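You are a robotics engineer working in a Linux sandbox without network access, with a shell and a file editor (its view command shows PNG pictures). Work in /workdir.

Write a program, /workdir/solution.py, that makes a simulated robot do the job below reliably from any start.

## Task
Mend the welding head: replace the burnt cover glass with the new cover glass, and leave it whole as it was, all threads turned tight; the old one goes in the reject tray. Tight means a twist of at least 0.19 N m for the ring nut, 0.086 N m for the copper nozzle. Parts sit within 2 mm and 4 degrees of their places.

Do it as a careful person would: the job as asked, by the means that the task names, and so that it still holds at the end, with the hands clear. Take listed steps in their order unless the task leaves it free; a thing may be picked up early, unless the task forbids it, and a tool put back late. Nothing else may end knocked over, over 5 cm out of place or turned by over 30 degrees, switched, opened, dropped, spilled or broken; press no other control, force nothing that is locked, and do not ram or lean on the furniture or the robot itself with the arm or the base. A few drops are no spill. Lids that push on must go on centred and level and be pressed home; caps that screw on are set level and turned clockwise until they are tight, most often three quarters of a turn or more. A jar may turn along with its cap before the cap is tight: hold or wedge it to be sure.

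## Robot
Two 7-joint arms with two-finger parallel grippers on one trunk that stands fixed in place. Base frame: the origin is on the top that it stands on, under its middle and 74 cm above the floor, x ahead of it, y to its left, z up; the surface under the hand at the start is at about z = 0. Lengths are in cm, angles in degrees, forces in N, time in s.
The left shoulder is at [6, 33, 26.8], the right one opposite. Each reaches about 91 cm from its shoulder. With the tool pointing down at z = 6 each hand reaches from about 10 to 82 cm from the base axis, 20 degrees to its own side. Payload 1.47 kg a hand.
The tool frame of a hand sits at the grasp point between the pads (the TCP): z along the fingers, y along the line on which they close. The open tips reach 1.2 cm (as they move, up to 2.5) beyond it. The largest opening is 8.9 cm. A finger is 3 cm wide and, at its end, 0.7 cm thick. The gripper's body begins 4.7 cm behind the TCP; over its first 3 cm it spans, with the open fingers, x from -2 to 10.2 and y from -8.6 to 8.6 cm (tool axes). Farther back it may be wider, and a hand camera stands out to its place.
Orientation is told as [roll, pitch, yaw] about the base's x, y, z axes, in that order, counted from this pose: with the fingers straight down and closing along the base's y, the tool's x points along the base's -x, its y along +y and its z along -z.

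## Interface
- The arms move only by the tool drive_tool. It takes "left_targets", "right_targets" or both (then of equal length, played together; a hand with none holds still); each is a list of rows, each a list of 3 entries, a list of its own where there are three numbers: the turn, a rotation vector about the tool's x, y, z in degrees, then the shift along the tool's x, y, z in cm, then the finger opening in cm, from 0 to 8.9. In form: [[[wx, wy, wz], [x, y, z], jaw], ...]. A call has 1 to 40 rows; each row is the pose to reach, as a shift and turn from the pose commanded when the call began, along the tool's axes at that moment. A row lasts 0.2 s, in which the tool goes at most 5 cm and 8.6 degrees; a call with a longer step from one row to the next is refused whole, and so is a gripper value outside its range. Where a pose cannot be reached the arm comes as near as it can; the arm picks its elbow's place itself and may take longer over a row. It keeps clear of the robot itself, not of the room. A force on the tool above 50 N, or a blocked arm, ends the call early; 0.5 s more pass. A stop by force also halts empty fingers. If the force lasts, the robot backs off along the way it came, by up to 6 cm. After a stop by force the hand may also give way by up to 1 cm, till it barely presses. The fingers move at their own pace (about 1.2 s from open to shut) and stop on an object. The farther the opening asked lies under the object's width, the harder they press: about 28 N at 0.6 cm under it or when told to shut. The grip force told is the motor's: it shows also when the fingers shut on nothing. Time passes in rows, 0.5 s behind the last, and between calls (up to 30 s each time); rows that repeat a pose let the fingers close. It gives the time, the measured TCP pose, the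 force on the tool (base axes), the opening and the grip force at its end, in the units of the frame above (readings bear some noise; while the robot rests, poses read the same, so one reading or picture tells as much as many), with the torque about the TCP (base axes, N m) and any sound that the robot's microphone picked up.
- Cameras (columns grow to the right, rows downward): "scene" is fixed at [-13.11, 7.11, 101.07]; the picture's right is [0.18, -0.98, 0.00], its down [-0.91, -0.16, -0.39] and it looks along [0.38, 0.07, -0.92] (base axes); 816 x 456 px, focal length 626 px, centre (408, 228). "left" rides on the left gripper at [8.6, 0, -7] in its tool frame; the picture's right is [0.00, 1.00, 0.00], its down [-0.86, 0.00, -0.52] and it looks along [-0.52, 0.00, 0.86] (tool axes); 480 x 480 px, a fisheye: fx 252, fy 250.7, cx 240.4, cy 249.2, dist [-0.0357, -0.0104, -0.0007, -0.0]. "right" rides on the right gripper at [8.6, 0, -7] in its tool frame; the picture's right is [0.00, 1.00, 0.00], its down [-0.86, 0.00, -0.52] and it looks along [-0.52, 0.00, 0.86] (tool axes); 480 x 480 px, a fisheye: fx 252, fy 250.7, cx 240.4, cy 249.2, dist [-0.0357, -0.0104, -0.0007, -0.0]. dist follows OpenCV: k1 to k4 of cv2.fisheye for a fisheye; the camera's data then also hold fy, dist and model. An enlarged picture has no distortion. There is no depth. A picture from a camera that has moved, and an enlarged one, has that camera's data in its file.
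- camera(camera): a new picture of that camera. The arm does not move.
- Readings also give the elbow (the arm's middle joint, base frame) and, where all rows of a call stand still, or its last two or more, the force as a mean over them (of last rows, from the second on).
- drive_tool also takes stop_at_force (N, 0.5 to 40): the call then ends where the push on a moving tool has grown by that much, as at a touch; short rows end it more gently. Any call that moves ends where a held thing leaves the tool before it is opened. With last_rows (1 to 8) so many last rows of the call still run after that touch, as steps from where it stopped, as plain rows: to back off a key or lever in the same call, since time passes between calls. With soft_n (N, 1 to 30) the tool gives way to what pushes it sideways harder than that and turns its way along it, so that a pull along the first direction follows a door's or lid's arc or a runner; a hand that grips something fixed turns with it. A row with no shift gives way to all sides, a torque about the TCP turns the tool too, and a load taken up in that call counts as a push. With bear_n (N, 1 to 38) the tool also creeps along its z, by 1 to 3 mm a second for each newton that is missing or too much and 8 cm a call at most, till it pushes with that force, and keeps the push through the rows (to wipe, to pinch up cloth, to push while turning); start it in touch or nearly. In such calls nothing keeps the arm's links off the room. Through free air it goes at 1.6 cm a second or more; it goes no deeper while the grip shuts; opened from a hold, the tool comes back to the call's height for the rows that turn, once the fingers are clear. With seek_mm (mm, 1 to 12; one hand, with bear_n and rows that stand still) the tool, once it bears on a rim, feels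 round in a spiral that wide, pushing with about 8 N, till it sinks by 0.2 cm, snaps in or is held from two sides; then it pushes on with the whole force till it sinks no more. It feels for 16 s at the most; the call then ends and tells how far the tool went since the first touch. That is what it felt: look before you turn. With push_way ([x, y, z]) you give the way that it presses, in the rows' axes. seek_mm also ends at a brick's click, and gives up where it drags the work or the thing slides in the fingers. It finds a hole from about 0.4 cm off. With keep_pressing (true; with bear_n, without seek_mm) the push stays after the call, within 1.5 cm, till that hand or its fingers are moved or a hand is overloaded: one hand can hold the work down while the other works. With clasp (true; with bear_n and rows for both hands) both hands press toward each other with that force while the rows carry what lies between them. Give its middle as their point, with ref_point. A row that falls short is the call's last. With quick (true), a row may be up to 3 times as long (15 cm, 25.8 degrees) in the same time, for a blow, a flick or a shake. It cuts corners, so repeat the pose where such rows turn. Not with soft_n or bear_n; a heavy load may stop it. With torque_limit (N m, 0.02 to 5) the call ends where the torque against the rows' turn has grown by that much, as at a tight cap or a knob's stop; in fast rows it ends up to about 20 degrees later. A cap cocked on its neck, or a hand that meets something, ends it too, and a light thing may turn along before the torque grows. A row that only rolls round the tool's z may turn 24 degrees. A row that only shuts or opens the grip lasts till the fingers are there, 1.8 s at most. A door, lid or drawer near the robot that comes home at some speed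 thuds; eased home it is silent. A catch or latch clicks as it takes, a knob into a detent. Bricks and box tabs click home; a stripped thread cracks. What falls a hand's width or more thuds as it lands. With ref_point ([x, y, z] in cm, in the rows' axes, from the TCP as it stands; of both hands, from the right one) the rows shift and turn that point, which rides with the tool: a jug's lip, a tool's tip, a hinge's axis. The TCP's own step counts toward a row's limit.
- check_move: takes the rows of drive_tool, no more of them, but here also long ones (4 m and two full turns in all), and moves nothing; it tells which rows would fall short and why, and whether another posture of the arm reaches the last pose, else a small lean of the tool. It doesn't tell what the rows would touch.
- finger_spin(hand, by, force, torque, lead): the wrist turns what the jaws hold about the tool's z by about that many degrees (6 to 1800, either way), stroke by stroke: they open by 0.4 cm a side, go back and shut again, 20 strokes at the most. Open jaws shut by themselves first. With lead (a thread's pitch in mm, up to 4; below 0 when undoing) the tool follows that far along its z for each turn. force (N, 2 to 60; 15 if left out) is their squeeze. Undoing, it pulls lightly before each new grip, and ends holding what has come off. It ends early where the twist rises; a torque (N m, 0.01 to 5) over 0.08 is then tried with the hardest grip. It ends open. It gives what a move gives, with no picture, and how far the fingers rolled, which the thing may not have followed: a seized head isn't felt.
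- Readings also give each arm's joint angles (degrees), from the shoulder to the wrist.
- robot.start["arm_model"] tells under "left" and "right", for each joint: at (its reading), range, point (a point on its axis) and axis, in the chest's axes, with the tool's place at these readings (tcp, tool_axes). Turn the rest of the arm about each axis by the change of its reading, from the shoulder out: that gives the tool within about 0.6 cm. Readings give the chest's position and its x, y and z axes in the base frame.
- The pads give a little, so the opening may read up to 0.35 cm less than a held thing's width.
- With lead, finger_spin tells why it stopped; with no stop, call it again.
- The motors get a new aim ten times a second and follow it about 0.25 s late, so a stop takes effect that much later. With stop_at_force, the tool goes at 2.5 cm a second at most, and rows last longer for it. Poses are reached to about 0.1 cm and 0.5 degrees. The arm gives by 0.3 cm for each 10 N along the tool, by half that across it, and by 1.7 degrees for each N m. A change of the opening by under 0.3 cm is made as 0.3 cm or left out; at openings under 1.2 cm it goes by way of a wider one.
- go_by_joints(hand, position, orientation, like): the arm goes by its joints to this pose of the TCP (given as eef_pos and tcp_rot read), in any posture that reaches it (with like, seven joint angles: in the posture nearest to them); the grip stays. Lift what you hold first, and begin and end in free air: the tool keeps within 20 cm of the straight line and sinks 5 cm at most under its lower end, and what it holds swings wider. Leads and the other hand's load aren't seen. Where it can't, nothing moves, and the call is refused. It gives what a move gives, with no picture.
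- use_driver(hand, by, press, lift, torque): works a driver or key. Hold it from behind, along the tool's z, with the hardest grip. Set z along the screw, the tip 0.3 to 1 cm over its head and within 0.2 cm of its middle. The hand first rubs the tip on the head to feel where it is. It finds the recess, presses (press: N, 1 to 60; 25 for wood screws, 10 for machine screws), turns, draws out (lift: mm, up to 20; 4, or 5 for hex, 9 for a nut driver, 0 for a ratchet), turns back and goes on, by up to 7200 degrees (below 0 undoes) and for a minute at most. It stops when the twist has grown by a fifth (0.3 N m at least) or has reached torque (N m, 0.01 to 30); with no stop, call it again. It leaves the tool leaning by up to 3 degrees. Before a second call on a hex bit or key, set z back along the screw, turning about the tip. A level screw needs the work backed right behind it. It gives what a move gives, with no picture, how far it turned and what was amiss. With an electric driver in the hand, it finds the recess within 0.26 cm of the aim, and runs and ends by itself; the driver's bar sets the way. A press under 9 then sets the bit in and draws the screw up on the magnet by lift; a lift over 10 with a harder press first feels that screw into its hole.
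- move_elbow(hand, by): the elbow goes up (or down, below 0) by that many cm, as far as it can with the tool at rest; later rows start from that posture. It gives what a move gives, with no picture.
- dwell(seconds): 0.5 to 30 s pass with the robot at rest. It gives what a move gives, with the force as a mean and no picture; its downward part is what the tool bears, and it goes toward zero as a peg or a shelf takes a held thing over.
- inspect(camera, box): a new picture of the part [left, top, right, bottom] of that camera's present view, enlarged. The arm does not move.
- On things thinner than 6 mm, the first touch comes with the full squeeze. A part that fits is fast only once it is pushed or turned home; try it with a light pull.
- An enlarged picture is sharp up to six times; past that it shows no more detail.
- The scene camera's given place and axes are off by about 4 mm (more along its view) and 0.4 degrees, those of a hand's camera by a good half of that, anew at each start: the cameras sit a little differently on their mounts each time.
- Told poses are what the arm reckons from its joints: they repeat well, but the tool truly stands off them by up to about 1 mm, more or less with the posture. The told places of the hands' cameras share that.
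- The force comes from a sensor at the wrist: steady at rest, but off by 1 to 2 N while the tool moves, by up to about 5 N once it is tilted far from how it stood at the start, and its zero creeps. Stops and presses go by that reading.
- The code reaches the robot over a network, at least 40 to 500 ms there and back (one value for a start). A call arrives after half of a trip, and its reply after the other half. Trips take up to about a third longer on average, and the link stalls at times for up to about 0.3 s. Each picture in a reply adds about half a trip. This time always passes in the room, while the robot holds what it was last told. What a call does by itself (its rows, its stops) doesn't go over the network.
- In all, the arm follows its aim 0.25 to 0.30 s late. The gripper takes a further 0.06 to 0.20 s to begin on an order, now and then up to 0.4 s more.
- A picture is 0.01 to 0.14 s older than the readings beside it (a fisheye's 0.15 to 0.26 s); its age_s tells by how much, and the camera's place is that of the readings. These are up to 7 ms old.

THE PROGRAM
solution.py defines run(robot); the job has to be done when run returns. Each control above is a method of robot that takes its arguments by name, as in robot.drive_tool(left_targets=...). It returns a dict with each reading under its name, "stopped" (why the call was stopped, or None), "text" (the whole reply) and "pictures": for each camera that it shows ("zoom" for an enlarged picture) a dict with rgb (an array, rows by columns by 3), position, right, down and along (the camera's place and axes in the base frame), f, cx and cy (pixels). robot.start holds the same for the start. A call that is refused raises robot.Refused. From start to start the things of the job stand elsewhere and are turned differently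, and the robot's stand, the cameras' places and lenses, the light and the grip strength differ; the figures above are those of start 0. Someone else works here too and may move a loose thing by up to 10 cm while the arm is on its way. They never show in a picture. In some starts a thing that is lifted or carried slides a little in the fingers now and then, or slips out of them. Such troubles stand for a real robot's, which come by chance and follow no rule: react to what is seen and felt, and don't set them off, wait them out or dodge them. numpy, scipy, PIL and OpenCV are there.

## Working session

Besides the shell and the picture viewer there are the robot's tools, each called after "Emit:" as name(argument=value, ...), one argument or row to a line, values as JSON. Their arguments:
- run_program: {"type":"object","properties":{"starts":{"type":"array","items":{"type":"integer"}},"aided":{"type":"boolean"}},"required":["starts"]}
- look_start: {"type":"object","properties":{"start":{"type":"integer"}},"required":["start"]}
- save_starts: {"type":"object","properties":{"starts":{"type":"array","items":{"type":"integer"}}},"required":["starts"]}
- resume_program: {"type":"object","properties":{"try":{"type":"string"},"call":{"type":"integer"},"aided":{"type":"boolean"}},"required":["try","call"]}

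Start 0 reads:
clock: 0.0
left_eef_pos: [36.96, 52.34, 37.06]
left_tcp_rot: [0.0, 0.0, 0.0]
left_force: [0.0, 0.0, 0.0]
left_ft_torque: [0.0, 0.0, 0.0]
left_opening: 8.87
left_grasp_force: 0.1
left_joint angles: [-55.1, -22.6, 17.9, 114.5, 6.8, 87.2, 141.2]
left_elbow: [3.5, 26.61, 55.81]
right_eef_pos: [31.8, 3.7, 40.89]
right_tcp_rot: [-0.1, 0.0, 0.1]
right_force: [0.0, 0.0, 0.0]
right_ft_torque: [0.0, 0.0, 0.0]
right_opening: 8.87
right_grasp_force: 0.2
right_joint angles: [49.0, -3.6, 5.6, 91.2, 0.3, 92.5, -125.4]
right_elbow: [7.81, -30.09, 56.41]
chest position: [-0.02, 0.01, 26.8]
chest axes: [[1.0, 0.0, 0.0], [0.0, 1.0, 0.0], [0.0, 0.0, 1.0]]
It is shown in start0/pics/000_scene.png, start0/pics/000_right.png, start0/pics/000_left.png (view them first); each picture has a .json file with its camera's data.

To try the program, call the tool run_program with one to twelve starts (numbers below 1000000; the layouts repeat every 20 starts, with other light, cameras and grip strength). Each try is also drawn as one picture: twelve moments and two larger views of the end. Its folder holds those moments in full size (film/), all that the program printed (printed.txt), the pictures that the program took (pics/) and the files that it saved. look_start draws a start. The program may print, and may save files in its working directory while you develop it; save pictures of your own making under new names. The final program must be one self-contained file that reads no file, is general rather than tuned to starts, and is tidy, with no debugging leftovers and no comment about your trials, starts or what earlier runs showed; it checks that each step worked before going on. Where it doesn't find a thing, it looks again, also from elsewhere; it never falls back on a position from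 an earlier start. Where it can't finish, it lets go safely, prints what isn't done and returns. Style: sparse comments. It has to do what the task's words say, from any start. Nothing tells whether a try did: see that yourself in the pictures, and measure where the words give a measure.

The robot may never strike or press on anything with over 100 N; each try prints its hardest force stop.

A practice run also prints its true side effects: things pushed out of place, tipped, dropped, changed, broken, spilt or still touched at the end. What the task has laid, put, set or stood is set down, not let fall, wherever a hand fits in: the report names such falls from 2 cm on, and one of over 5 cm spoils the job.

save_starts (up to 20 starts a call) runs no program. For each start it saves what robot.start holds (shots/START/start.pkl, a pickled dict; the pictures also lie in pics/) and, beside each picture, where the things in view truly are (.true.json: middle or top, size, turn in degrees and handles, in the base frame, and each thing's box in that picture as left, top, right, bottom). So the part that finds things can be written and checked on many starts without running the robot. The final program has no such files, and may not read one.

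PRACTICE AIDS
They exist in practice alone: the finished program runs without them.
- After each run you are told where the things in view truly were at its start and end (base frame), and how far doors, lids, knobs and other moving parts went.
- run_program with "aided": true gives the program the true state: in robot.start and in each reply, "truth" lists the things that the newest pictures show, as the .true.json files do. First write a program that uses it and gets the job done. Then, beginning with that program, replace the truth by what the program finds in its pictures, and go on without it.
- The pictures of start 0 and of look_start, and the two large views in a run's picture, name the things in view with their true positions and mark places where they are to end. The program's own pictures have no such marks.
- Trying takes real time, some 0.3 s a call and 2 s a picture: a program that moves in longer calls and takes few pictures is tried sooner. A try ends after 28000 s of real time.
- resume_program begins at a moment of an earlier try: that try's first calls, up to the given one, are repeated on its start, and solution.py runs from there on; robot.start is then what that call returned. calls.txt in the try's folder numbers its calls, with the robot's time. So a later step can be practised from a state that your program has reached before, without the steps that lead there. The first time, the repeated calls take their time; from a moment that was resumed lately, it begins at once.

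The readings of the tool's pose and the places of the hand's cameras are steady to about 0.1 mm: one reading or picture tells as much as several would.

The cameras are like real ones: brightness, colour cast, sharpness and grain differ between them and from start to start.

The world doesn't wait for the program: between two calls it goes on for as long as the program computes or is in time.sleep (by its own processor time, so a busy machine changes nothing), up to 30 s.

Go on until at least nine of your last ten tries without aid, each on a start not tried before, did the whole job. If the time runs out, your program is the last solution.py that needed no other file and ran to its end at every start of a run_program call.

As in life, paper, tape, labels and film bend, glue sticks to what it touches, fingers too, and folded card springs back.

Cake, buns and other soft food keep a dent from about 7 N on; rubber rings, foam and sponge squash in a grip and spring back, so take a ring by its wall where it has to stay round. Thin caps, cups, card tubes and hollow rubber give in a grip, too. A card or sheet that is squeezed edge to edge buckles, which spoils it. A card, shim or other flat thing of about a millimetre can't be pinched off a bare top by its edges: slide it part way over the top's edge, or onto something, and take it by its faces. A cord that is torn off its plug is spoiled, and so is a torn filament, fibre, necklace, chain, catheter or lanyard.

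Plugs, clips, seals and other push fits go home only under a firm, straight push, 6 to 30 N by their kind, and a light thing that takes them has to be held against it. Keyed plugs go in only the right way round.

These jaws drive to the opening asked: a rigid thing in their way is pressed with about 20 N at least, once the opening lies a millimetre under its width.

```bash
cd /workdir; ls -laR . | head -50; cat start0/pics/*.json; nproc; free -g; python3 -c "import cv2, scipy, numpy; print(cv2.__version__, scipy.__version__, numpy.__version__)"
```

```text
.:
total 16
drwxr-xr-x  4 agent agent 4096 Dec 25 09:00 .
drwxr-xr-x 22 root  root  4096 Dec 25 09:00 ..
drwxr-xr-x  2 agent agent 4096 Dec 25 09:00 pics
drwxr-xr-x  3 agent agent 4096 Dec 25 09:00 start0

./pics:
total 8
drwxr-xr-x 2 agent agent 4096 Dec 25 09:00 .
drwxr-xr-x 4 agent agent 4096 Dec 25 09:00 ..

./start0:
total 12
drwxr-xr-x 3 agent agent 4096 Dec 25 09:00 .
drwxr-xr-x 4 agent agent 4096 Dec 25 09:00 ..
drwxr-xr-x 2 agent agent 4096 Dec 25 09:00 pics

./start0/pics:
total 1144
drwxr-xr-x 2 agent agent   4096 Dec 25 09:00 .
drwxr-xr-x 3 agent agent   4096 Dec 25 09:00 ..
-rw-r--r-- 1 agent agent    269 Jan  1  1970 000_left.json
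-rw-r--r-- 1 agent agent 370213 Jan  1  1970 000_left.png
-rw-r--r-- 1 agent agent    266 Jan  1  1970 000_right.json
-rw-r--r-- 1 agent agent 279087 Jan  1  1970 000_right.png
-rw-r--r-- 1 agent agent    196 Jan  1  1970 000_scene.json
-rw-r--r-- 1 agent agent 494160 Jan  1  1970 000_scene.png
{"position": [28.38, 52.38, 44.01], "right": [0.0014, 1.0, -0.0015], "down": [0.8553, -0.0003, 0.5181], "along": [0.5181, -0.002, -0.8553], "f": 252.0, "cx": 240.4, "cy": 249.2, "fy": 250.7, "dist": [-0.0357, -0.0104, -0.0007, -0.0], "model": "fisheye", "age_s": 0.163}{"position": [23.23, 3.72, 47.94], "right": [0.0004, 1.0, -0.0029], "down": [0.8554, 0.0011, 0.518], "along": [0.518, -0.0027, -0.8554], "f": 252.0, "cx": 240.4, "cy": 249.2, "fy": 250.7, "dist": [-0.0357, -0.0104, -0.0007, -0.0], "model": "fisheye", "age_s": 0.201}{"position": [-13.11, 7.11, 101.07], "right": [0.1756, -0.9845, 0.0], "down": [-0.9068, -0.1617, -0.3892], "along": [0.3832, 0.0683, -0.9212], "f": 626.4, "cx": 408.0, "cy": 228.0, "age_s": 0.078}2
               total        used        free      shared  buff/cache   available
Mem:               3           0           3           0           0           3
Swap:              0           0           0
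4.12.0 1.16.1 2.3.5
```

View /workdir/start0/pics/000_scene.png

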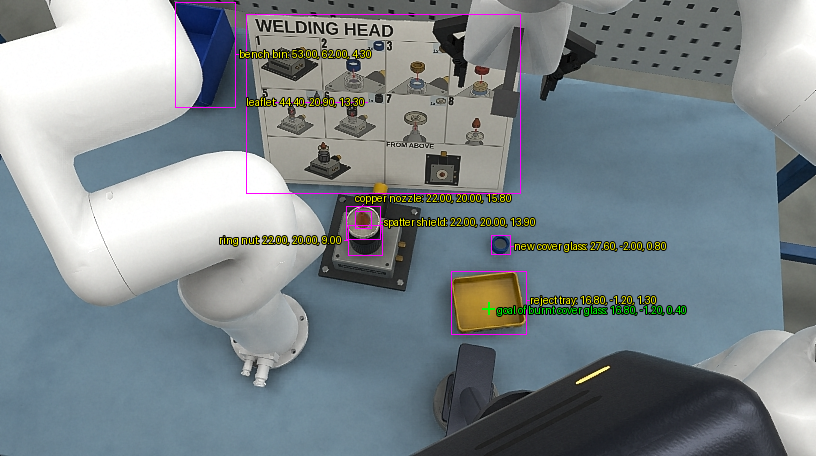

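View /workdir/start0/pics/000_right.png

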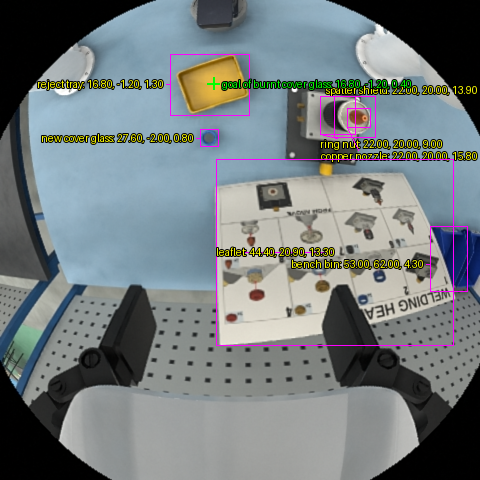

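View /workdir/start0/pics/000_left.png

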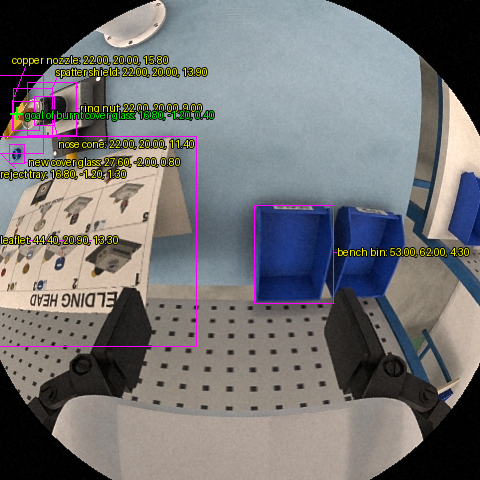

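Emit:
save_starts(
  starts=[0,1,2,3,4,5,6,7,8,9,10,11,12,13,14,15,16,17,18,19],
)

```text
shots/0: start.pkl, pics/000_scene.true.json, pics/000_right.true.json, pics/000_left.true.json
shots/1: start.pkl, pics/000_scene.true.json, pics/000_right.true.json, pics/000_left.true.json
shots/2: start.pkl, pics/000_scene.true.json, pics/000_right.true.json, pics/000_left.true.json
shots/3: start.pkl, pics/000_scene.true.json, pics/000_right.true.json, pics/000_left.true.json
shots/4: start.pkl, pics/000_scene.true.json, pics/000_right.true.json, pics/000_left.true.json
shots/5: start.pkl, pics/000_scene.true.json, pics/000_right.true.json, pics/000_left.true.json
shots/6: start.pkl, pics/000_scene.true.json, pics/000_right.true.json, pics/000_left.true.json
shots/7: start.pkl, pics/000_scene.true.json, pics/000_right.true.json, pics/000_left.true.json
shots/8: start.pkl, pics/000_scene.true.json, pics/000_right.true.json, pics/000_left.true.json
shots/9: start.pkl, pics/000_scene.true.json, pics/000_right.true.json, pics/000_left.true.json
shots/10: start.pkl, pics/000_scene.true.json, pics/000_right.true.json, pics/000_left.true.json
shots/11: start.pkl, pics/000_scene.true.json, pics/000_right.true.json, pics/000_left.true.json
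shots/12: start.pkl, pics/000_scene.true.json, pics/000_right.true.json, pics/000_left.true.json
shots/13: start.pkl, pics/000_scene.true.json, pics/000_right.true.json, pics/000_left.true.json
shots/14: start.pkl, pics/000_scene.true.json, pics/000_right.true.json, pics/000_left.true.json
shots/15: start.pkl, pics/000_scene.true.json, pics/000_right.true.json, pics/000_left.true.json
shots/16: start.pkl, pics/000_scene.true.json, pics/000_right.true.json, pics/000_left.true.json
shots/17: start.pkl, pics/000_scene.true.json, pics/000_right.true.json, pics/000_left.true.json
shots/18: start.pkl, pics/000_scene.true.json, pics/000_right.true.json, pics/000_left.true.json
shots/19: start.pkl, pics/000_scene.true.json, pics/000_right.true.json, pics/000_left.true.json
```

```bash
cd /workdir; cat > solution.py <<'EOF'
import numpy as np
from PIL import Image
def run(robot):
    print(robot.start.keys())
    print(robot.start['text'])
    print(robot.start['arm_model'])
    for t in robot.start.get('truth', []): print(t)
    for i,b in enumerate([[245,10,385,110],[380,10,520,110],[245,85,385,195],[380,85,520,195],[305,175,435,300],[470,215,530,275]]):
        r = robot.inspect(camera='scene', box=b)
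        p = r['pictures']['zoom']
        print({k:v for k,v in p.items() if k!='rgb'}, p['rgb'].shape)
    print(r['text'])
    r = robot.inspect(camera='right', box=[215,160,335,345])
    r = robot.inspect(camera='right', box=[330,160,460,345])
EOF
```

```text
(no output)
```

Emit:
run_program(
  starts=[0],
  aided=true,
)

```text
start 0: the program ran to its end; ended at 1 s after 8 calls; force stops 0; side effects: none; picture: runs/002_start0/film.png
truly, at the start (base frame, cm): new cover glass middle [27.6, -2.0, 0.8], turned -42.0 degrees; nose cone middle [22.0, 20.0, 11.4], turned -90.0 degrees; spatter shield middle [22.0, 20.0, 13.9], turned -90.0 degrees; ring nut middle [22.0, 20.0, 9.0], turned -90.0 degrees; copper nozzle middle [22.0, 20.0, 15.8], turned -90.0 degrees; reject tray top [16.8, -1.2, 0.4], turned -73.0 degrees; leaflet middle [44.4, 20.9, 13.3], turned -82.0 degrees; bench bin middle [53.0, 62.0, 4.3], turned -90.0 degrees; reject tray middle [16.8, -1.2, 1.3], turned -73.0 degrees
truly, at the end (base frame, cm): new cover glass middle [27.6, -2.0, 0.8], turned -42.0 degrees; nose cone middle [22.0, 20.0, 11.4], turned -90.0 degrees; spatter shield middle [22.0, 20.0, 13.9], turned -90.0 degrees; ring nut middle [22.0, 20.0, 9.0], turned -90.0 degrees; copper nozzle middle [22.0, 20.0, 15.8], turned -90.0 degrees; reject tray top [16.8, -1.2, 0.4], turned -73.0 degrees; leaflet middle [44.4, 20.9, 13.3], turned -82.0 degrees; bench bin middle [53.0, 62.0, 4.3], turned -90.0 degrees; reject tray middle [16.8, -1.2, 1.3], turned -73.0 degrees
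20.0, 11.4], 'size': [4.2, 4.2, 7.5], 'yaw': -90.0, 'tilt': 0, 'foot_top_z': [7.7, 15.2]}
{'name': 'spatter shield', 'centre': [22.0, 20.0, 13.9], 'size': [5.0, 5.0, 0.9], 'yaw': -90.0, 'tilt': 0, 'foot_top_z': [13.5, 14.4]}
{'name': 'ring nut', 'centre': [22.0, 20.0, 9.0], 'size': [5.2, 5.2, 4.5], 'yaw': -90.0, 'tilt': 0, 'foot_top_z': [6.8, 11.3]}
{'name': 'copper nozzle', 'centre': [22.0, 20.0, 15.8], 'size': [2.2, 2.2, 3.0], 'yaw': -90.0, 'tilt': 0, 'foot_top_z': [14.3, 17.3]}
{'name': 'reject tray', 'top': [16.8, -1.2, 0.4], 'size': [10.4, 8.4], 'yaw': -73.0}
{'name': 'leaflet', 'centre': [44.4, 20.9, 13.3], 'size': [42.0, 19.3, 26.5], 'yaw': -82.0, 'tilt': 0, 'foot_top_z': [0.0, 26.5]}
{'name': 'bench bin', 'centre': [53.0, 62.0, 4.3], 'size': [13.0, 18.0, 8.5], 'yaw': -90.0, 'tilt': 0, 'foot_top_z': [0.0, 8.5]}
{'name': 'reject tray', 'centre': [16.8, -1.2, 1.3], 'size': [11.0, 9.0, 2.5], 'yaw': -73.0, 'tilt': 0, 'foot_top_z': [0.0, 2.5]}
{'position': array([-13.11,   7.11, 101.07]), 'right': array([ 0.1756, -0.9845,  0.    ]), 'down': array([-0.9068, -0.1617, -0.3892]), 'along': array([ 0.3832,  0.0683, -0.9212]), 'f': 2856.5, 'cx': 832.1, 'cy': 994.1, 'age_s': 0.082} (456, 816, 3)
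{'position': array([-13.11,   7.11, 101.07]), 'right': array([ 0.1756, -0.9845,  0.    ]), 'down': array([-0.9068, -0.1617, -0.3892]), 'along': array([ 0.3832,  0.0683, -0.9212]), 'f': 2856.5, 'cx': 216.5, 'cy': 994.1, 'age_s': 0.079} (456, 816, 3)
{'position': array([-13.11,   7.11, 101.07]), 'right': array([ 0.1756, -0.9845,  0.    ]), 'down': array([-0.9068, -0.1617, -0.3892]), 'along': array([ 0.3832,  0.0683, -0.9212]), 'f': 2596.8, 'cx': 793.5, 'cy': 592.8, 'age_s': 0.056} (456, 816, 3)
{'position': array([-13.11,   7.11, 101.07]), 'right': array([ 0.1756, -0.9845,  0.    ]), 'down': array([-0.9068, -0.1617, -0.3892]), 'along': array([ 0.3832,  0.0683, -0.9212]), 'f': 2596.8, 'cx': 233.9, 'cy': 592.8, 'age_s': 0.053} (456, 816, 3)
{'position': array([-13.11,   7.11, 101.07]), 'right': array([ 0.1756, -0.9845,  0.    ]), 'down': array([-0.9068, -0.1617, -0.3892]), 'along': array([ 0.3832,  0.0683, -0.9212]), 'f': 2285.2, 'cx': 546.6, 'cy': 193.3, 'age_s': 0.087} (456, 816, 3)
{'position': array([-13.11,   7.11, 101.07]), 'right': array([ 0.1756, -0.9845,  0.    ]), 'down': array([-0.9068, -0.1617, -0.3892]), 'along': array([ 0.3832,  0.0683, -0.9212]), 'f': 4760.8, 'cx': -291.2, 'cy': 98.8, 'age_s': 0.074} (456, 816, 3)
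7.60 times; it has an f, cx and cy of its own
```

```bash
cd /workdir; ls -R runs | head -40; cat runs/002_start0/printed.txt | head -60; cat runs/002_start0/calls.txt; ls shots/0/pics; for i in $(seq 0 19); do python3 - <<EOF
import json
d=json.load(open('shots/$i/pics/000_scene.true.json'))
print($i, type(d))
for t in (d if isinstance(d,list) else d.get('things',d)): print('   ',t)
EOF
done | head -60
```

```text
runs:
002_start0

runs/002_start0:
calls.txt
film
film.png
pics
printed.txt
solution.py

runs/002_start0/film:
00_0s.png
01_0s.png
02_0s.png
03_0s.png
04_0s.png
05_0s.png
06_1s.png
07_1s.png
08_1s.png
09_1s.png
10_1s.png
11_1s.png

runs/002_start0/pics:
000_left.json
000_left.png
000_right.json
000_right.png
000_scene.json
000_scene.png
001_zoom.json
001_zoom.png
002_zoom.json
002_zoom.png
003_zoom.json
003_zoom.png
004_zoom.json
004_zoom.png
dict_keys(['stopped', 'text', 'clock', 'left_eef_pos', 'left_tcp_rot', 'left_force', 'left_ft_torque', 'left_opening', 'left_grasp_force', 'left_joint angles', 'left_elbow', 'right_eef_pos', 'right_tcp_rot', 'right_force', 'right_ft_torque', 'right_opening', 'right_grasp_force', 'right_joint angles', 'right_elbow', 'chest position', 'chest axes', 'truth', 'pictures', 'arm_model'])
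clock: 0.0
left_eef_pos: [36.96, 52.34, 37.06]
left_tcp_rot: [0.0, 0.0, 0.0]
left_force: [0.0, 0.0, 0.0]
left_ft_torque: [0.0, 0.0, 0.0]
left_opening: 8.87
left_grasp_force: 0.1
left_joint angles: [-55.1, -22.6, 17.9, 114.5, 6.8, 87.2, 141.2]
left_elbow: [3.5, 26.61, 55.81]
right_eef_pos: [31.8, 3.7, 40.89]
right_tcp_rot: [-0.1, 0.0, 0.1]
right_force: [0.0, 0.0, 0.0]
right_ft_torque: [0.0, 0.0, 0.0]
right_opening: 8.87
right_grasp_force: 0.2
right_joint angles: [49.0, -3.6, 5.6, 91.2, 0.3, 92.5, -125.4]
right_elbow: [7.81, -30.09, 56.41]
chest position: [-0.02, 0.01, 26.8]
chest axes: [[1.0, 0.0, 0.0], [0.0, 1.0, 0.0], [0.0, 0.0, 1.0]]
{'left': {'at': [-55.07, -22.62, 17.89, 114.5, 6.79, 87.15, 141.2], 'range': [[-175.0, 175.0], [-116.0, 118.0], [-175.0, 175.0], [-3.0, 181.0], [-175.0, 175.0], [-95.0, 178.0], [-175.0, 175.0]], 'point': [[6.0, 33.0, 0.0], [6.0, 33.0, 0.0], [-0.45, 23.76, 27.05], [3.51, 26.62, 28.97], [31.04, 47.59, 34.95], [31.04, 47.59, 34.95], [36.96, 52.35, 25.25]], 'axis': [[0.0, 0.0, -1.0], [-0.8198, 0.5726, 0.0], [0.2202, 0.3153, -0.9231], [-0.6178, 0.7774, 0.1182], [-0.7782, -0.626, 0.0498], [-0.6268, 0.7792, 0.0001], [0.0002, -0.0001, 1.0]], 'slides': [False, False, False, False, False, False, False], 'tcp': [36.95, 52.35, 10.27], 'tool_axes': [[-1.0, -0.0002, 0.0002], [-0.0002, 1.0, 0.0001], [-0.0002, 0.0001, -1.0]]}, 'right': {'at': [49.0, -3.62, 5.61, 91.16, 0.33, 92.52, -125.44], 'range': [[-175.0, 175.0], [-116.0, 118.0], [-175.0, 175.0], [-3.0, 181.0], [-175.0, 175.0], [-95.0, 178.0], [-175.0, 175.0]], 'point': [[6.0, -33.0, 0.0], [6.0, -33.0, 0.0], [4.79, -34.4, 29.24], [7.82, -30.13, 29.58], [27.4, -2.47, 38.78], [27.4, -2.47, 38.78], [31.8, 3.72, 29.07]], 'axis': [[0.0, 0.0, 1.0], [-0.7548, 0.656, 0.0], [-0.0415, -0.0477, 0.998], [-0.8152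, 0.5792, -0.0062], [0.5785, 0.8146, 0.0427], [-0.8153, 0.579, -0.0004], [-0.0004, -0.0013, -1.0]], 'slides': [False, False, False, False, False, False, False], 'tcp': [31.79, 3.7, 14.09], 'tool_axes': [[-1.0, -0.0011, 0.0004], [-0.0011, 1.0, -0.0013], [-0.0004, -0.0013, -1.0]]}}
{'name': 'new cover glass', 'centre': [27.6, -2.0, 0.8], 'size': [3.0, 3.0, 1.6], 'yaw': -42.0, 'tilt': 0, 'foot_top_z': [0.0, 1.6]}
{'name': 'nose cone', 'centre': [22.0, 20.0, 11.4], 'size': [4.2, 4.2, 7.5], 'yaw': -90.0, 'tilt': 0, 'foot_top_z': [7.7, 15.2]}
{'name': 'spatter shield', 'centre': [22.0, 20.0, 13.9], 'size': [5.0, 5.0, 0.9], 'yaw': -90.0, 'tilt': 0, 'foot_top_z': [13.5, 14.4]}
{'name': 'ring nut', 'centre': [22.0, 20.0, 9.0], 'size': [5.2, 5.2, 4.5], 'yaw': -90.0, 'tilt': 0, 'foot_top_z': [6.8, 11.3]}
{'name': 'copper nozzle', 'centre': [22.0, 20.0, 15.8], 'size': [2.2, 2.2, 3.0], 'yaw': -90.0, 'tilt': 0, 'foot_top_z': [14.3, 17.3]}
{'name': 'reject tray', 'top': [16.8, -1.2, 0.4], 'size': [10.4, 8.4], 'yaw': -73.0}
{'name': 'leaflet', 'centre': [44.4, 20.9, 13.3], 'size': [42.0, 19.3, 26.5], 'yaw': -82.0, 'tilt': 0, 'foot_top_z': [0.0, 26.5]}
{'name': 'bench bin', 'centre': [53.0, 62.0, 4.3], 'size': [13.0, 18.0, 8.5], 'yaw': -90.0, 'tilt': 0, 'foot_top_z': [0.0, 8.5]}
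{'name': 'reject tray', 'centre': [16.8, -1.2, 1.3], 'size': [11.0, 9.0, 2.5], 'yaw': -73.0, 'tilt': 0, 'foot_top_z': [0.0, 2.5]}
{'position': array([-13.11,   7.11, 101.07]), 'right': array([ 0.1756, -0.9845,  0.    ]), 'down': array([-0.9068, -0.1617, -0.3892]), 'along': array([ 0.3832,  0.0683, -0.9212]), 'f': 2856.5, 'cx': 832.1, 'cy': 994.1, 'age_s': 0.082} (456, 816, 3)
{'position': array([-13.11,   7.11, 101.07]), 'right': array([ 0.1756, -0.9845,  0.    ]), 'down': array([-0.9068, -0.1617, -0.3892]), 'along': array([ 0.3832,  0.0683, -0.9212]), 'f': 2856.5, 'cx': 216.5, 'cy': 994.1, 'age_s': 0.079} (456, 816, 3)
{'position': array([-13.11,   7.11, 101.07]), 'right': array([ 0.1756, -0.9845,  0.    ]), 'down': array([-0.9068, -0.1617, -0.3892]), 'along': array([ 0.3832,  0.0683, -0.9212]), 'f': 2596.8, 'cx': 793.5, 'cy': 592.8, 'age_s': 0.056} (456, 816, 3)
{'position': array([-13.11,   7.11, 101.07]), 'right': array([ 0.1756, -0.9845,  0.    ]), 'down': array([-0.9068, -0.1617, -0.3892]), 'along': array([ 0.3832,  0.0683, -0.9212]), 'f': 2596.8, 'cx': 233.9, 'cy': 592.8, 'age_s': 0.053} (456, 816, 3)
{'position': array([-13.11,   7.11, 101.07]), 'right': array([ 0.1756, -0.9845,  0.    ]), 'down': array([-0.9068, -0.1617, -0.3892]), 'along': array([ 0.3832,  0.0683, -0.9212]), 'f': 2285.2, 'cx': 546.6, 'cy': 193.3, 'age_s': 0.087} (456, 816, 3)
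{'position': array([-13.11,   7.11, 101.07]), 'right': array([ 0.1756, -0.9845,  0.    ]), 'down': array([-0.9068, -0.1617, -0.3892]), 'along': array([ 0.3832,  0.0683, -0.9212]), 'f': 4760.8, 'cx': -291.2, 'cy': 98.8, 'age_s': 0.074} (456, 816, 3)
7.60 times; it has an f, cx and cy of its own
1 0.1 s inspect
2 0.2 s inspect
3 0.3 s inspect
4 0.4 s inspect
5 0.5 s inspect
6 0.7 s inspect
7 0.8 s inspect
8 0.9 s inspect
000_left.json
000_left.png
000_left.true.json
000_right.json
000_right.png
000_right.true.json
000_scene.json
000_scene.png
000_scene.true.json
0 <class 'dict'>
    {'name': 'new cover glass', 'centre': [27.6, -2.0, 0.8], 'size': [3.0, 3.0, 1.6], 'yaw': -42.0, 'tilt': 0, 'foot_top_z': [0.0, 1.6], 'box': [491, 235, 510, 254]}
    {'name': 'nose cone', 'centre': [22.0, 20.0, 11.4], 'size': [4.2, 4.2, 7.5], 'yaw': -90.0, 'tilt': 0, 'foot_top_z': [7.7, 15.2]}
    {'name': 'spatter shield', 'centre': [22.0, 20.0, 13.9], 'size': [5.0, 5.0, 0.9], 'yaw': -90.0, 'tilt': 0, 'foot_top_z': [13.5, 14.4], 'box': [346, 206, 380, 239]}
    {'name': 'ring nut', 'centre': [22.0, 20.0, 9.0], 'size': [5.2, 5.2, 4.5], 'yaw': -90.0, 'tilt': 0, 'foot_top_z': [6.8, 11.3], 'box': [348, 225, 382, 255]}
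    {'name': 'copper nozzle', 'centre': [22.0, 20.0, 15.8], 'size': [2.2, 2.2, 3.0], 'yaw': -90.0, 'tilt': 0, 'foot_top_z': [14.3, 17.3], 'box': [355, 211, 371, 228]}
    {'name': 'reject tray', 'top': [16.8, -1.2, 0.4], 'size': [10.4, 8.4], 'yaw': -73.0}
    {'name': 'leaflet', 'centre': [44.4, 20.9, 13.3], 'size': [42.0, 19.3, 26.5], 'yaw': -82.0, 'tilt': 0, 'foot_top_z': [0.0, 26.5], 'box': [246, 14, 520, 193]}
    {'name': 'bench bin', 'centre': [53.0, 62.0, 4.3], 'size': [13.0, 18.0, 8.5], 'yaw': -90.0, 'tilt': 0, 'foot_top_z': [0.0, 8.5], 'box': [175, 2, 235, 107]}
    {'name': 'reject tray', 'centre': [16.8, -1.2, 1.3], 'size': [11.0, 9.0, 2.5], 'yaw': -73.0, 'tilt': 0, 'foot_top_z': [0.0, 2.5], 'box': [451, 271, 526, 334]}
1 <class 'dict'>
    {'name': 'new cover glass', 'centre': [17.8, -18.8, 0.8], 'size': [3.0, 3.0, 1.6], 'yaw': 64.0, 'tilt': 0, 'foot_top_z': [0.0, 1.6], 'box': [499, 258, 512, 269]}
    {'name': 'nose cone', 'centre': [27.0, 10.0, 11.4], 'size': [4.2, 4.2, 7.5], 'yaw': -90.0, 'tilt': 0, 'foot_top_z': [7.7, 15.2], 'box': [433, 264, 451, 274]}
    {'name': 'spatter shield', 'centre': [27.0, 10.0, 13.9], 'size': [5.0, 5.0, 0.9], 'yaw': -90.0, 'tilt': 0, 'foot_top_z': [13.5, 14.4], 'box': [429, 250, 456, 264]}
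    {'name': 'ring nut', 'centre': [27.0, 10.0, 9.0], 'size': [5.2, 5.2, 4.5], 'yaw': -90.0, 'tilt': 0, 'foot_top_z': [6.8, 11.3], 'box': [428, 265, 456, 297]}
    {'name': 'copper nozzle', 'centre': [27.0, 10.0, 15.8], 'size': [2.2, 2.2, 3.0], 'yaw': -90.0, 'tilt': 0, 'foot_top_z': [14.3, 17.3], 'box': [436, 239, 449, 257]}
    {'name': 'reject tray', 'top': [33.3, -10.7, 0.4], 'size': [10.4, 8.4], 'yaw': -154.0}
    {'name': 'leaflet', 'centre': [53.9, 11.2, 13.3], 'size': [42.0, 19.3, 26.5], 'yaw': -97.0, 'tilt': 0, 'foot_top_z': [0.0, 26.5], 'box': [205, 154, 394, 373]}
    {'name': 'reject tray', 'centre': [33.3, -10.7, 1.3], 'size': [11.0, 9.0, 2.5], 'yaw': -154.0, 'tilt': 0, 'foot_top_z': [0.0, 2.5], 'box': [406, 256, 461, 284]}
2 <class 'dict'>
    {'name': 'new cover glass', 'centre': [12.1, 0.9, 0.8], 'size': [3.0, 3.0, 1.6], 'yaw': 85.0, 'tilt': 0, 'foot_top_z': [0.0, 1.6], 'box': [320, 389, 344, 413]}
    {'name': 'nose cone', 'centre': [27.0, 25.0, 11.4], 'size': [4.2, 4.2, 7.5], 'yaw': -90.0, 'tilt': 0, 'foot_top_z': [7.7, 15.2], 'box': [456, 255, 478, 268]}
    {'name': 'spatter shield', 'centre': [27.0, 25.0, 13.9], 'size': [5.0, 5.0, 0.9], 'yaw': -90.0, 'tilt': 0, 'foot_top_z': [13.5, 14.4], 'box': [451, 240, 484, 256]}
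    {'name': 'ring nut', 'centre': [27.0, 25.0, 9.0], 'size': [5.2, 5.2, 4.5], 'yaw': -90.0, 'tilt': 0, 'foot_top_z': [6.8, 11.3], 'box': [449, 259, 484, 297]}
    {'name': 'copper nozzle', 'centre': [27.0, 25.0, 15.8], 'size': [2.2, 2.2, 3.0], 'yaw': -90.0, 'tilt': 0, 'foot_top_z': [14.3, 17.3], 'box': [460, 226, 475, 248]}
    {'name': 'reject tray', 'top': [21.6, 7.5, 0.4], 'size': [10.4, 8.4], 'yaw': -84.0}
    {'name': 'leaflet', 'centre': [51.1, 30.2, 13.3], 'size': [42.0, 19.3, 26.5], 'yaw': -71.0, 'tilt': 0, 'foot_top_z': [0.0, 26.5], 'box': [515, 143, 773, 406]}
    {'name': 'reject tray', 'centre': [21.6, 7.5, 1.3], 'size': [11.0, 9.0, 2.5], 'yaw': -84.0, 'tilt': 0, 'foot_top_z': [0.0, 2.5], 'box': [377, 348, 449, 409]}
3 <class 'dict'>
    {'name': 'new cover glass', 'centre': [32.3, -8.3, 0.8], 'size': [3.0, 3.0, 1.6], 'yaw': -50.0, 'tilt': 0, 'foot_top_z': [0.0, 1.6], 'box': [543, 345, 564, 364]}
    {'name': 'nose cone', 'centre': [27.0, 10.0, 11.4], 'size': [4.2, 4.2, 7.5], 'yaw': -90.0, 'tilt': 0, 'foot_top_z': [7.7, 15.2], 'box': [417, 269, 439, 283]}
    {'name': 'spatter shield', 'centre': [27.0, 10.0, 13.9], 'size': [5.0, 5.0, 0.9], 'yaw': -90.0, 'tilt': 0, 'foot_top_z': [13.5, 14.4], 'box': [411, 254, 445, 270]}
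    {'name': 'ring nut', 'centre': [27.0, 10.0, 9.0], 'size': [5.2, 5.2, 4.5], 'yaw': -90.0, 'tilt': 0, 'foot_top_z': [6.8, 11.3], 'box': [410, 274, 446, 313]}
    {'name': 'copper nozzle', 'centre': [27.0, 10.0, 15.8], 'size': [2.2, 2.2, 3.0], 'yaw': -90.0, 'tilt': 0, 'foot_top_z': [14.3, 17.3], 'box': [420, 239, 436, 262]}
    {'name': 'reject tray', 'top': [13.9, 3.6, 0.4], 'size': [10.4, 8.4], 'yaw': 126.0}
    {'name': 'leaflet', 'centre': [53.7, 14.1, 13.3], 'size': [42.0, 19.3, 26.5], 'yaw': -103.0, 'tilt': 0, 'foot_top_z': [0.0, 26.5], 'box': [383, 138, 596, 334]}
4 <class 'dict'>
    {'name': 'new cover glass', 'centre': [18.9, 13.5, 0.8], 'size': [3.0, 3.0, 1.6], 'yaw': -150.0, 'tilt': 0, 'foot_top_z': [0.0, 1.6], 'box': [426, 300, 441, 313]}
    {'name': 'nose cone', 'centre': [27.0, 25.0, 11.4], 'size': [4.2, 4.2, 7.5], 'yaw': -90.0, 'tilt': 0, 'foot_top_z': [7.7, 15.2], 'box': [372, 273, 390, 283]}
    {'name': 'spatter shield', 'centre': [27.0, 25.0, 13.9], 'size': [5.0, 5.0, 0.9], 'yaw': -90.0, 'tilt': 0, 'foot_top_z': [13.5, 14.4], 'box': [368, 260, 394, 274]}
    {'name': 'ring nut', 'centre': [27.0, 25.0, 9.0], 'size': [5.2, 5.2, 4.5], 'yaw': -90.0, 'tilt': 0, 'foot_top_z': [6.8, 11.3], 'box': [367, 275, 395, 306]}
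    {'name': 'copper nozzle', 'centre': [27.0, 25.0, 15.8], 'size': [2.2, 2.2, 3.0], 'yaw': -90.0, 'tilt': 0, 'foot_top_z': [14.3, 17.3], 'box': [375, 249, 387, 267]}
    {'name': 'reject tray', 'top': [24.5, -0.7, 0.4], 'size': [10.4, 8.4], 'yaw': -75.0}
    {'name': 'leaflet', 'centre': [54.3, 28.8, 13.3], 'size': [42.0, 19.3, 26.5], 'yaw': -94.0, 'tilt': 0, 'foot_top_z': [0.0, 26.5], 'box': [131, 171, 331, 391]}
    {'name': 'reject tray', 'centre': [24.5, -0.7, 1.3], 'size': [11.0, 9.0, 2.5], 'yaw': -75.0, 'tilt': 0, 'foot_top_z': [0.0, 2.5], 'box': [402, 262, 443, 290]}
5 <class 'dict'>
    {'name': 'new cover glass', 'centre': [24.7, -6.4, 0.8], 'size': [3.0, 3.0, 1.6], 'yaw': 96.0, 'tilt': 0, 'foot_top_z': [0.0, 1.6], 'box': [351, 333, 372, 352]}
    {'name': 'nose cone', 'centre': [27.0, 10.0, 11.4], 'size': [4.2, 4.2, 7.5], 'yaw': -90.0, 'tilt': 0, 'foot_top_z': [7.7, 15.2], 'box': [347, 234, 366, 246]}
    {'name': 'spatter shield', 'centre': [27.0, 10.0, 13.9], 'size': [5.0, 5.0, 0.9], 'yaw': -90.0, 'tilt': 0, 'foot_top_z': [13.5, 14.4], 'box': [342, 222, 371, 234]}
    {'name': 'ring nut', 'centre': [27.0, 10.0, 9.0], 'size': [5.2, 5.2, 4.5], 'yaw': -90.0, 'tilt': 0, 'foot_top_z': [6.8, 11.3], 'box': [342, 239, 372, 272]}
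    {'name': 'copper nozzle', 'centre': [27.0, 10.0, 15.8], 'size': [2.2, 2.2, 3.0], 'yaw': -90.0, 'tilt': 0, 'foot_top_z': [14.3, 17.3], 'box': [349, 208, 363, 228]}
    {'name': 'reject tray', 'top': [26.4, -18.7, 0.4], 'size': [10.4, 8.4], 'yaw': -56.0}
    {'name': 'leaflet', 'centre': [52.1, 14.1, 13.3], 'size': [42.0, 19.3, 26.5], 'yaw': -74.0, 'tilt': 0, 'foot_top_z': [0.0, 26.5], 'box': [386, 136, 600, 335]}
    {'name': 'reject tray', 'centre': [26.4, -18.7, 1.3], 'size': [11.0, 9.0, 2.5], 'yaw': -56.0, 'tilt': 0, 'foot_top_z': [0.0, 2.5], 'box': [339, 348, 445, 420]}
6 <class 'dict'>
    {'name': 'new cover glass', 'centre': [32.1, -13.7, 0.8], 'size': [3.0, 3.0, 1.6], 'yaw': -53.0, 'tilt': 0, 'foot_top_z': [0.0, 1.6], 'box': [476, 323, 484, 338]}
    {'name': 'nose cone', 'centre': [27.0, 10.0, 11.4], 'size': [4.2, 4.2, 7.5], 'yaw': -90.0, 'tilt': 0, 'foot_top_z': [7.7, 15.2], 'box': [442, 310, 469, 326]}
    {'name': 'spatter shield', 'centre': [27.0, 10.0, 13.9], 'size': [5.0, 5.0, 0.9], 'yaw': -90.0, 'tilt': 0, 'foot_top_z': [13.5, 14.4], 'box': [436, 292, 476, 311]}
    {'name': 'ring nut', 'centre': [27.0, 10.0, 9.0], 'size': [5.2, 5.2, 4.5], 'yaw': -90.0, 'tilt': 0, 'foot_top_z': [6.8, 11.3], 'box': [435, 315, 477, 362]}
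    {'name': 'copper nozzle', 'centre': [27.0, 10.0, 15.8], 'size': [2.2, 2.2, 3.0], 'yaw': -90.0, 'tilt': 0, 'foot_top_z': [14.3, 17.3], 'box': [447, 274, 465, 301]}Exception ignored on flushing sys.stdout:
BrokenPipeError: [Errno 32] Broken pipe
Exception ignored on flushing sys.stdout:
BrokenPipeError: [Errno 32] Broken pipe
Exception ignored on flushing sys.stdout:
BrokenPipeError: [Errno 32] Broken pipe
Exception ignored on flushing sys.stdout:
BrokenPipeError: [Errno 32] Broken pipe
Exception ignored on flushing sys.stdout:
BrokenPipeError: [Errno 32] Broken pipe
Exception ignored on flushing sys.stdout:
BrokenPipeError: [Errno 32] Broken pipe
Exception ignored on flushing sys.stdout:
BrokenPipeError: [Errno 32] Broken pipe
Exception ignored on flushing sys.stdout:
BrokenPipeError: [Errno 32] Broken pipe
Exception ignored on flushing sys.stdout:
BrokenPipeError: [Errno 32] Broken pipe
Exception ignored on flushing sys.stdout:
BrokenPipeError: [Errno 32] Broken pipe
Exception ignored on flushing sys.stdout:
BrokenPipeError: [Errno 32] Broken pipe
Exception ignored on flushing sys.stdout:
BrokenPipeError: [Errno 32] Broken pipe
Exception ignored on flushing sys.stdout:
BrokenPipeError: [Errno 32] Broken pipe
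```

```bash
cd /workdir; python3 - <<'EOF'
from PIL import Image
p='runs/002_start0/pics/'
W=Image.new('RGB',(1632,912))
for k in range(4):
    W.paste(Image.open(p+f'00{k+1}_zoom.png'),((k%2)*816,(k//2)*456))
W.save('pics/leaf.png')
W=Image.new('RGB',(1632,1712//2*1),'black')
W=Image.new('RGB',(816*4//2,456*5//2))
for i in range(20):
    W.paste(Image.open(f'shots/{i}/pics/000_scene.png').resize((408,228)),((i%4)*408,(i//4)*228))
W.save('pics/all.png')
EOF
ls runs/002_start0/pics
```

```text
000_left.json
000_left.png
000_right.json
000_right.png
000_scene.json
000_scene.png
001_zoom.json
001_zoom.png
002_zoom.json
002_zoom.png
003_zoom.json
003_zoom.png
004_zoom.json
004_zoom.png
005_zoom.json
005_zoom.png
006_zoom.json
006_zoom.png
007_zoom.json
007_zoom.png
008_zoom.json
008_zoom.png
```

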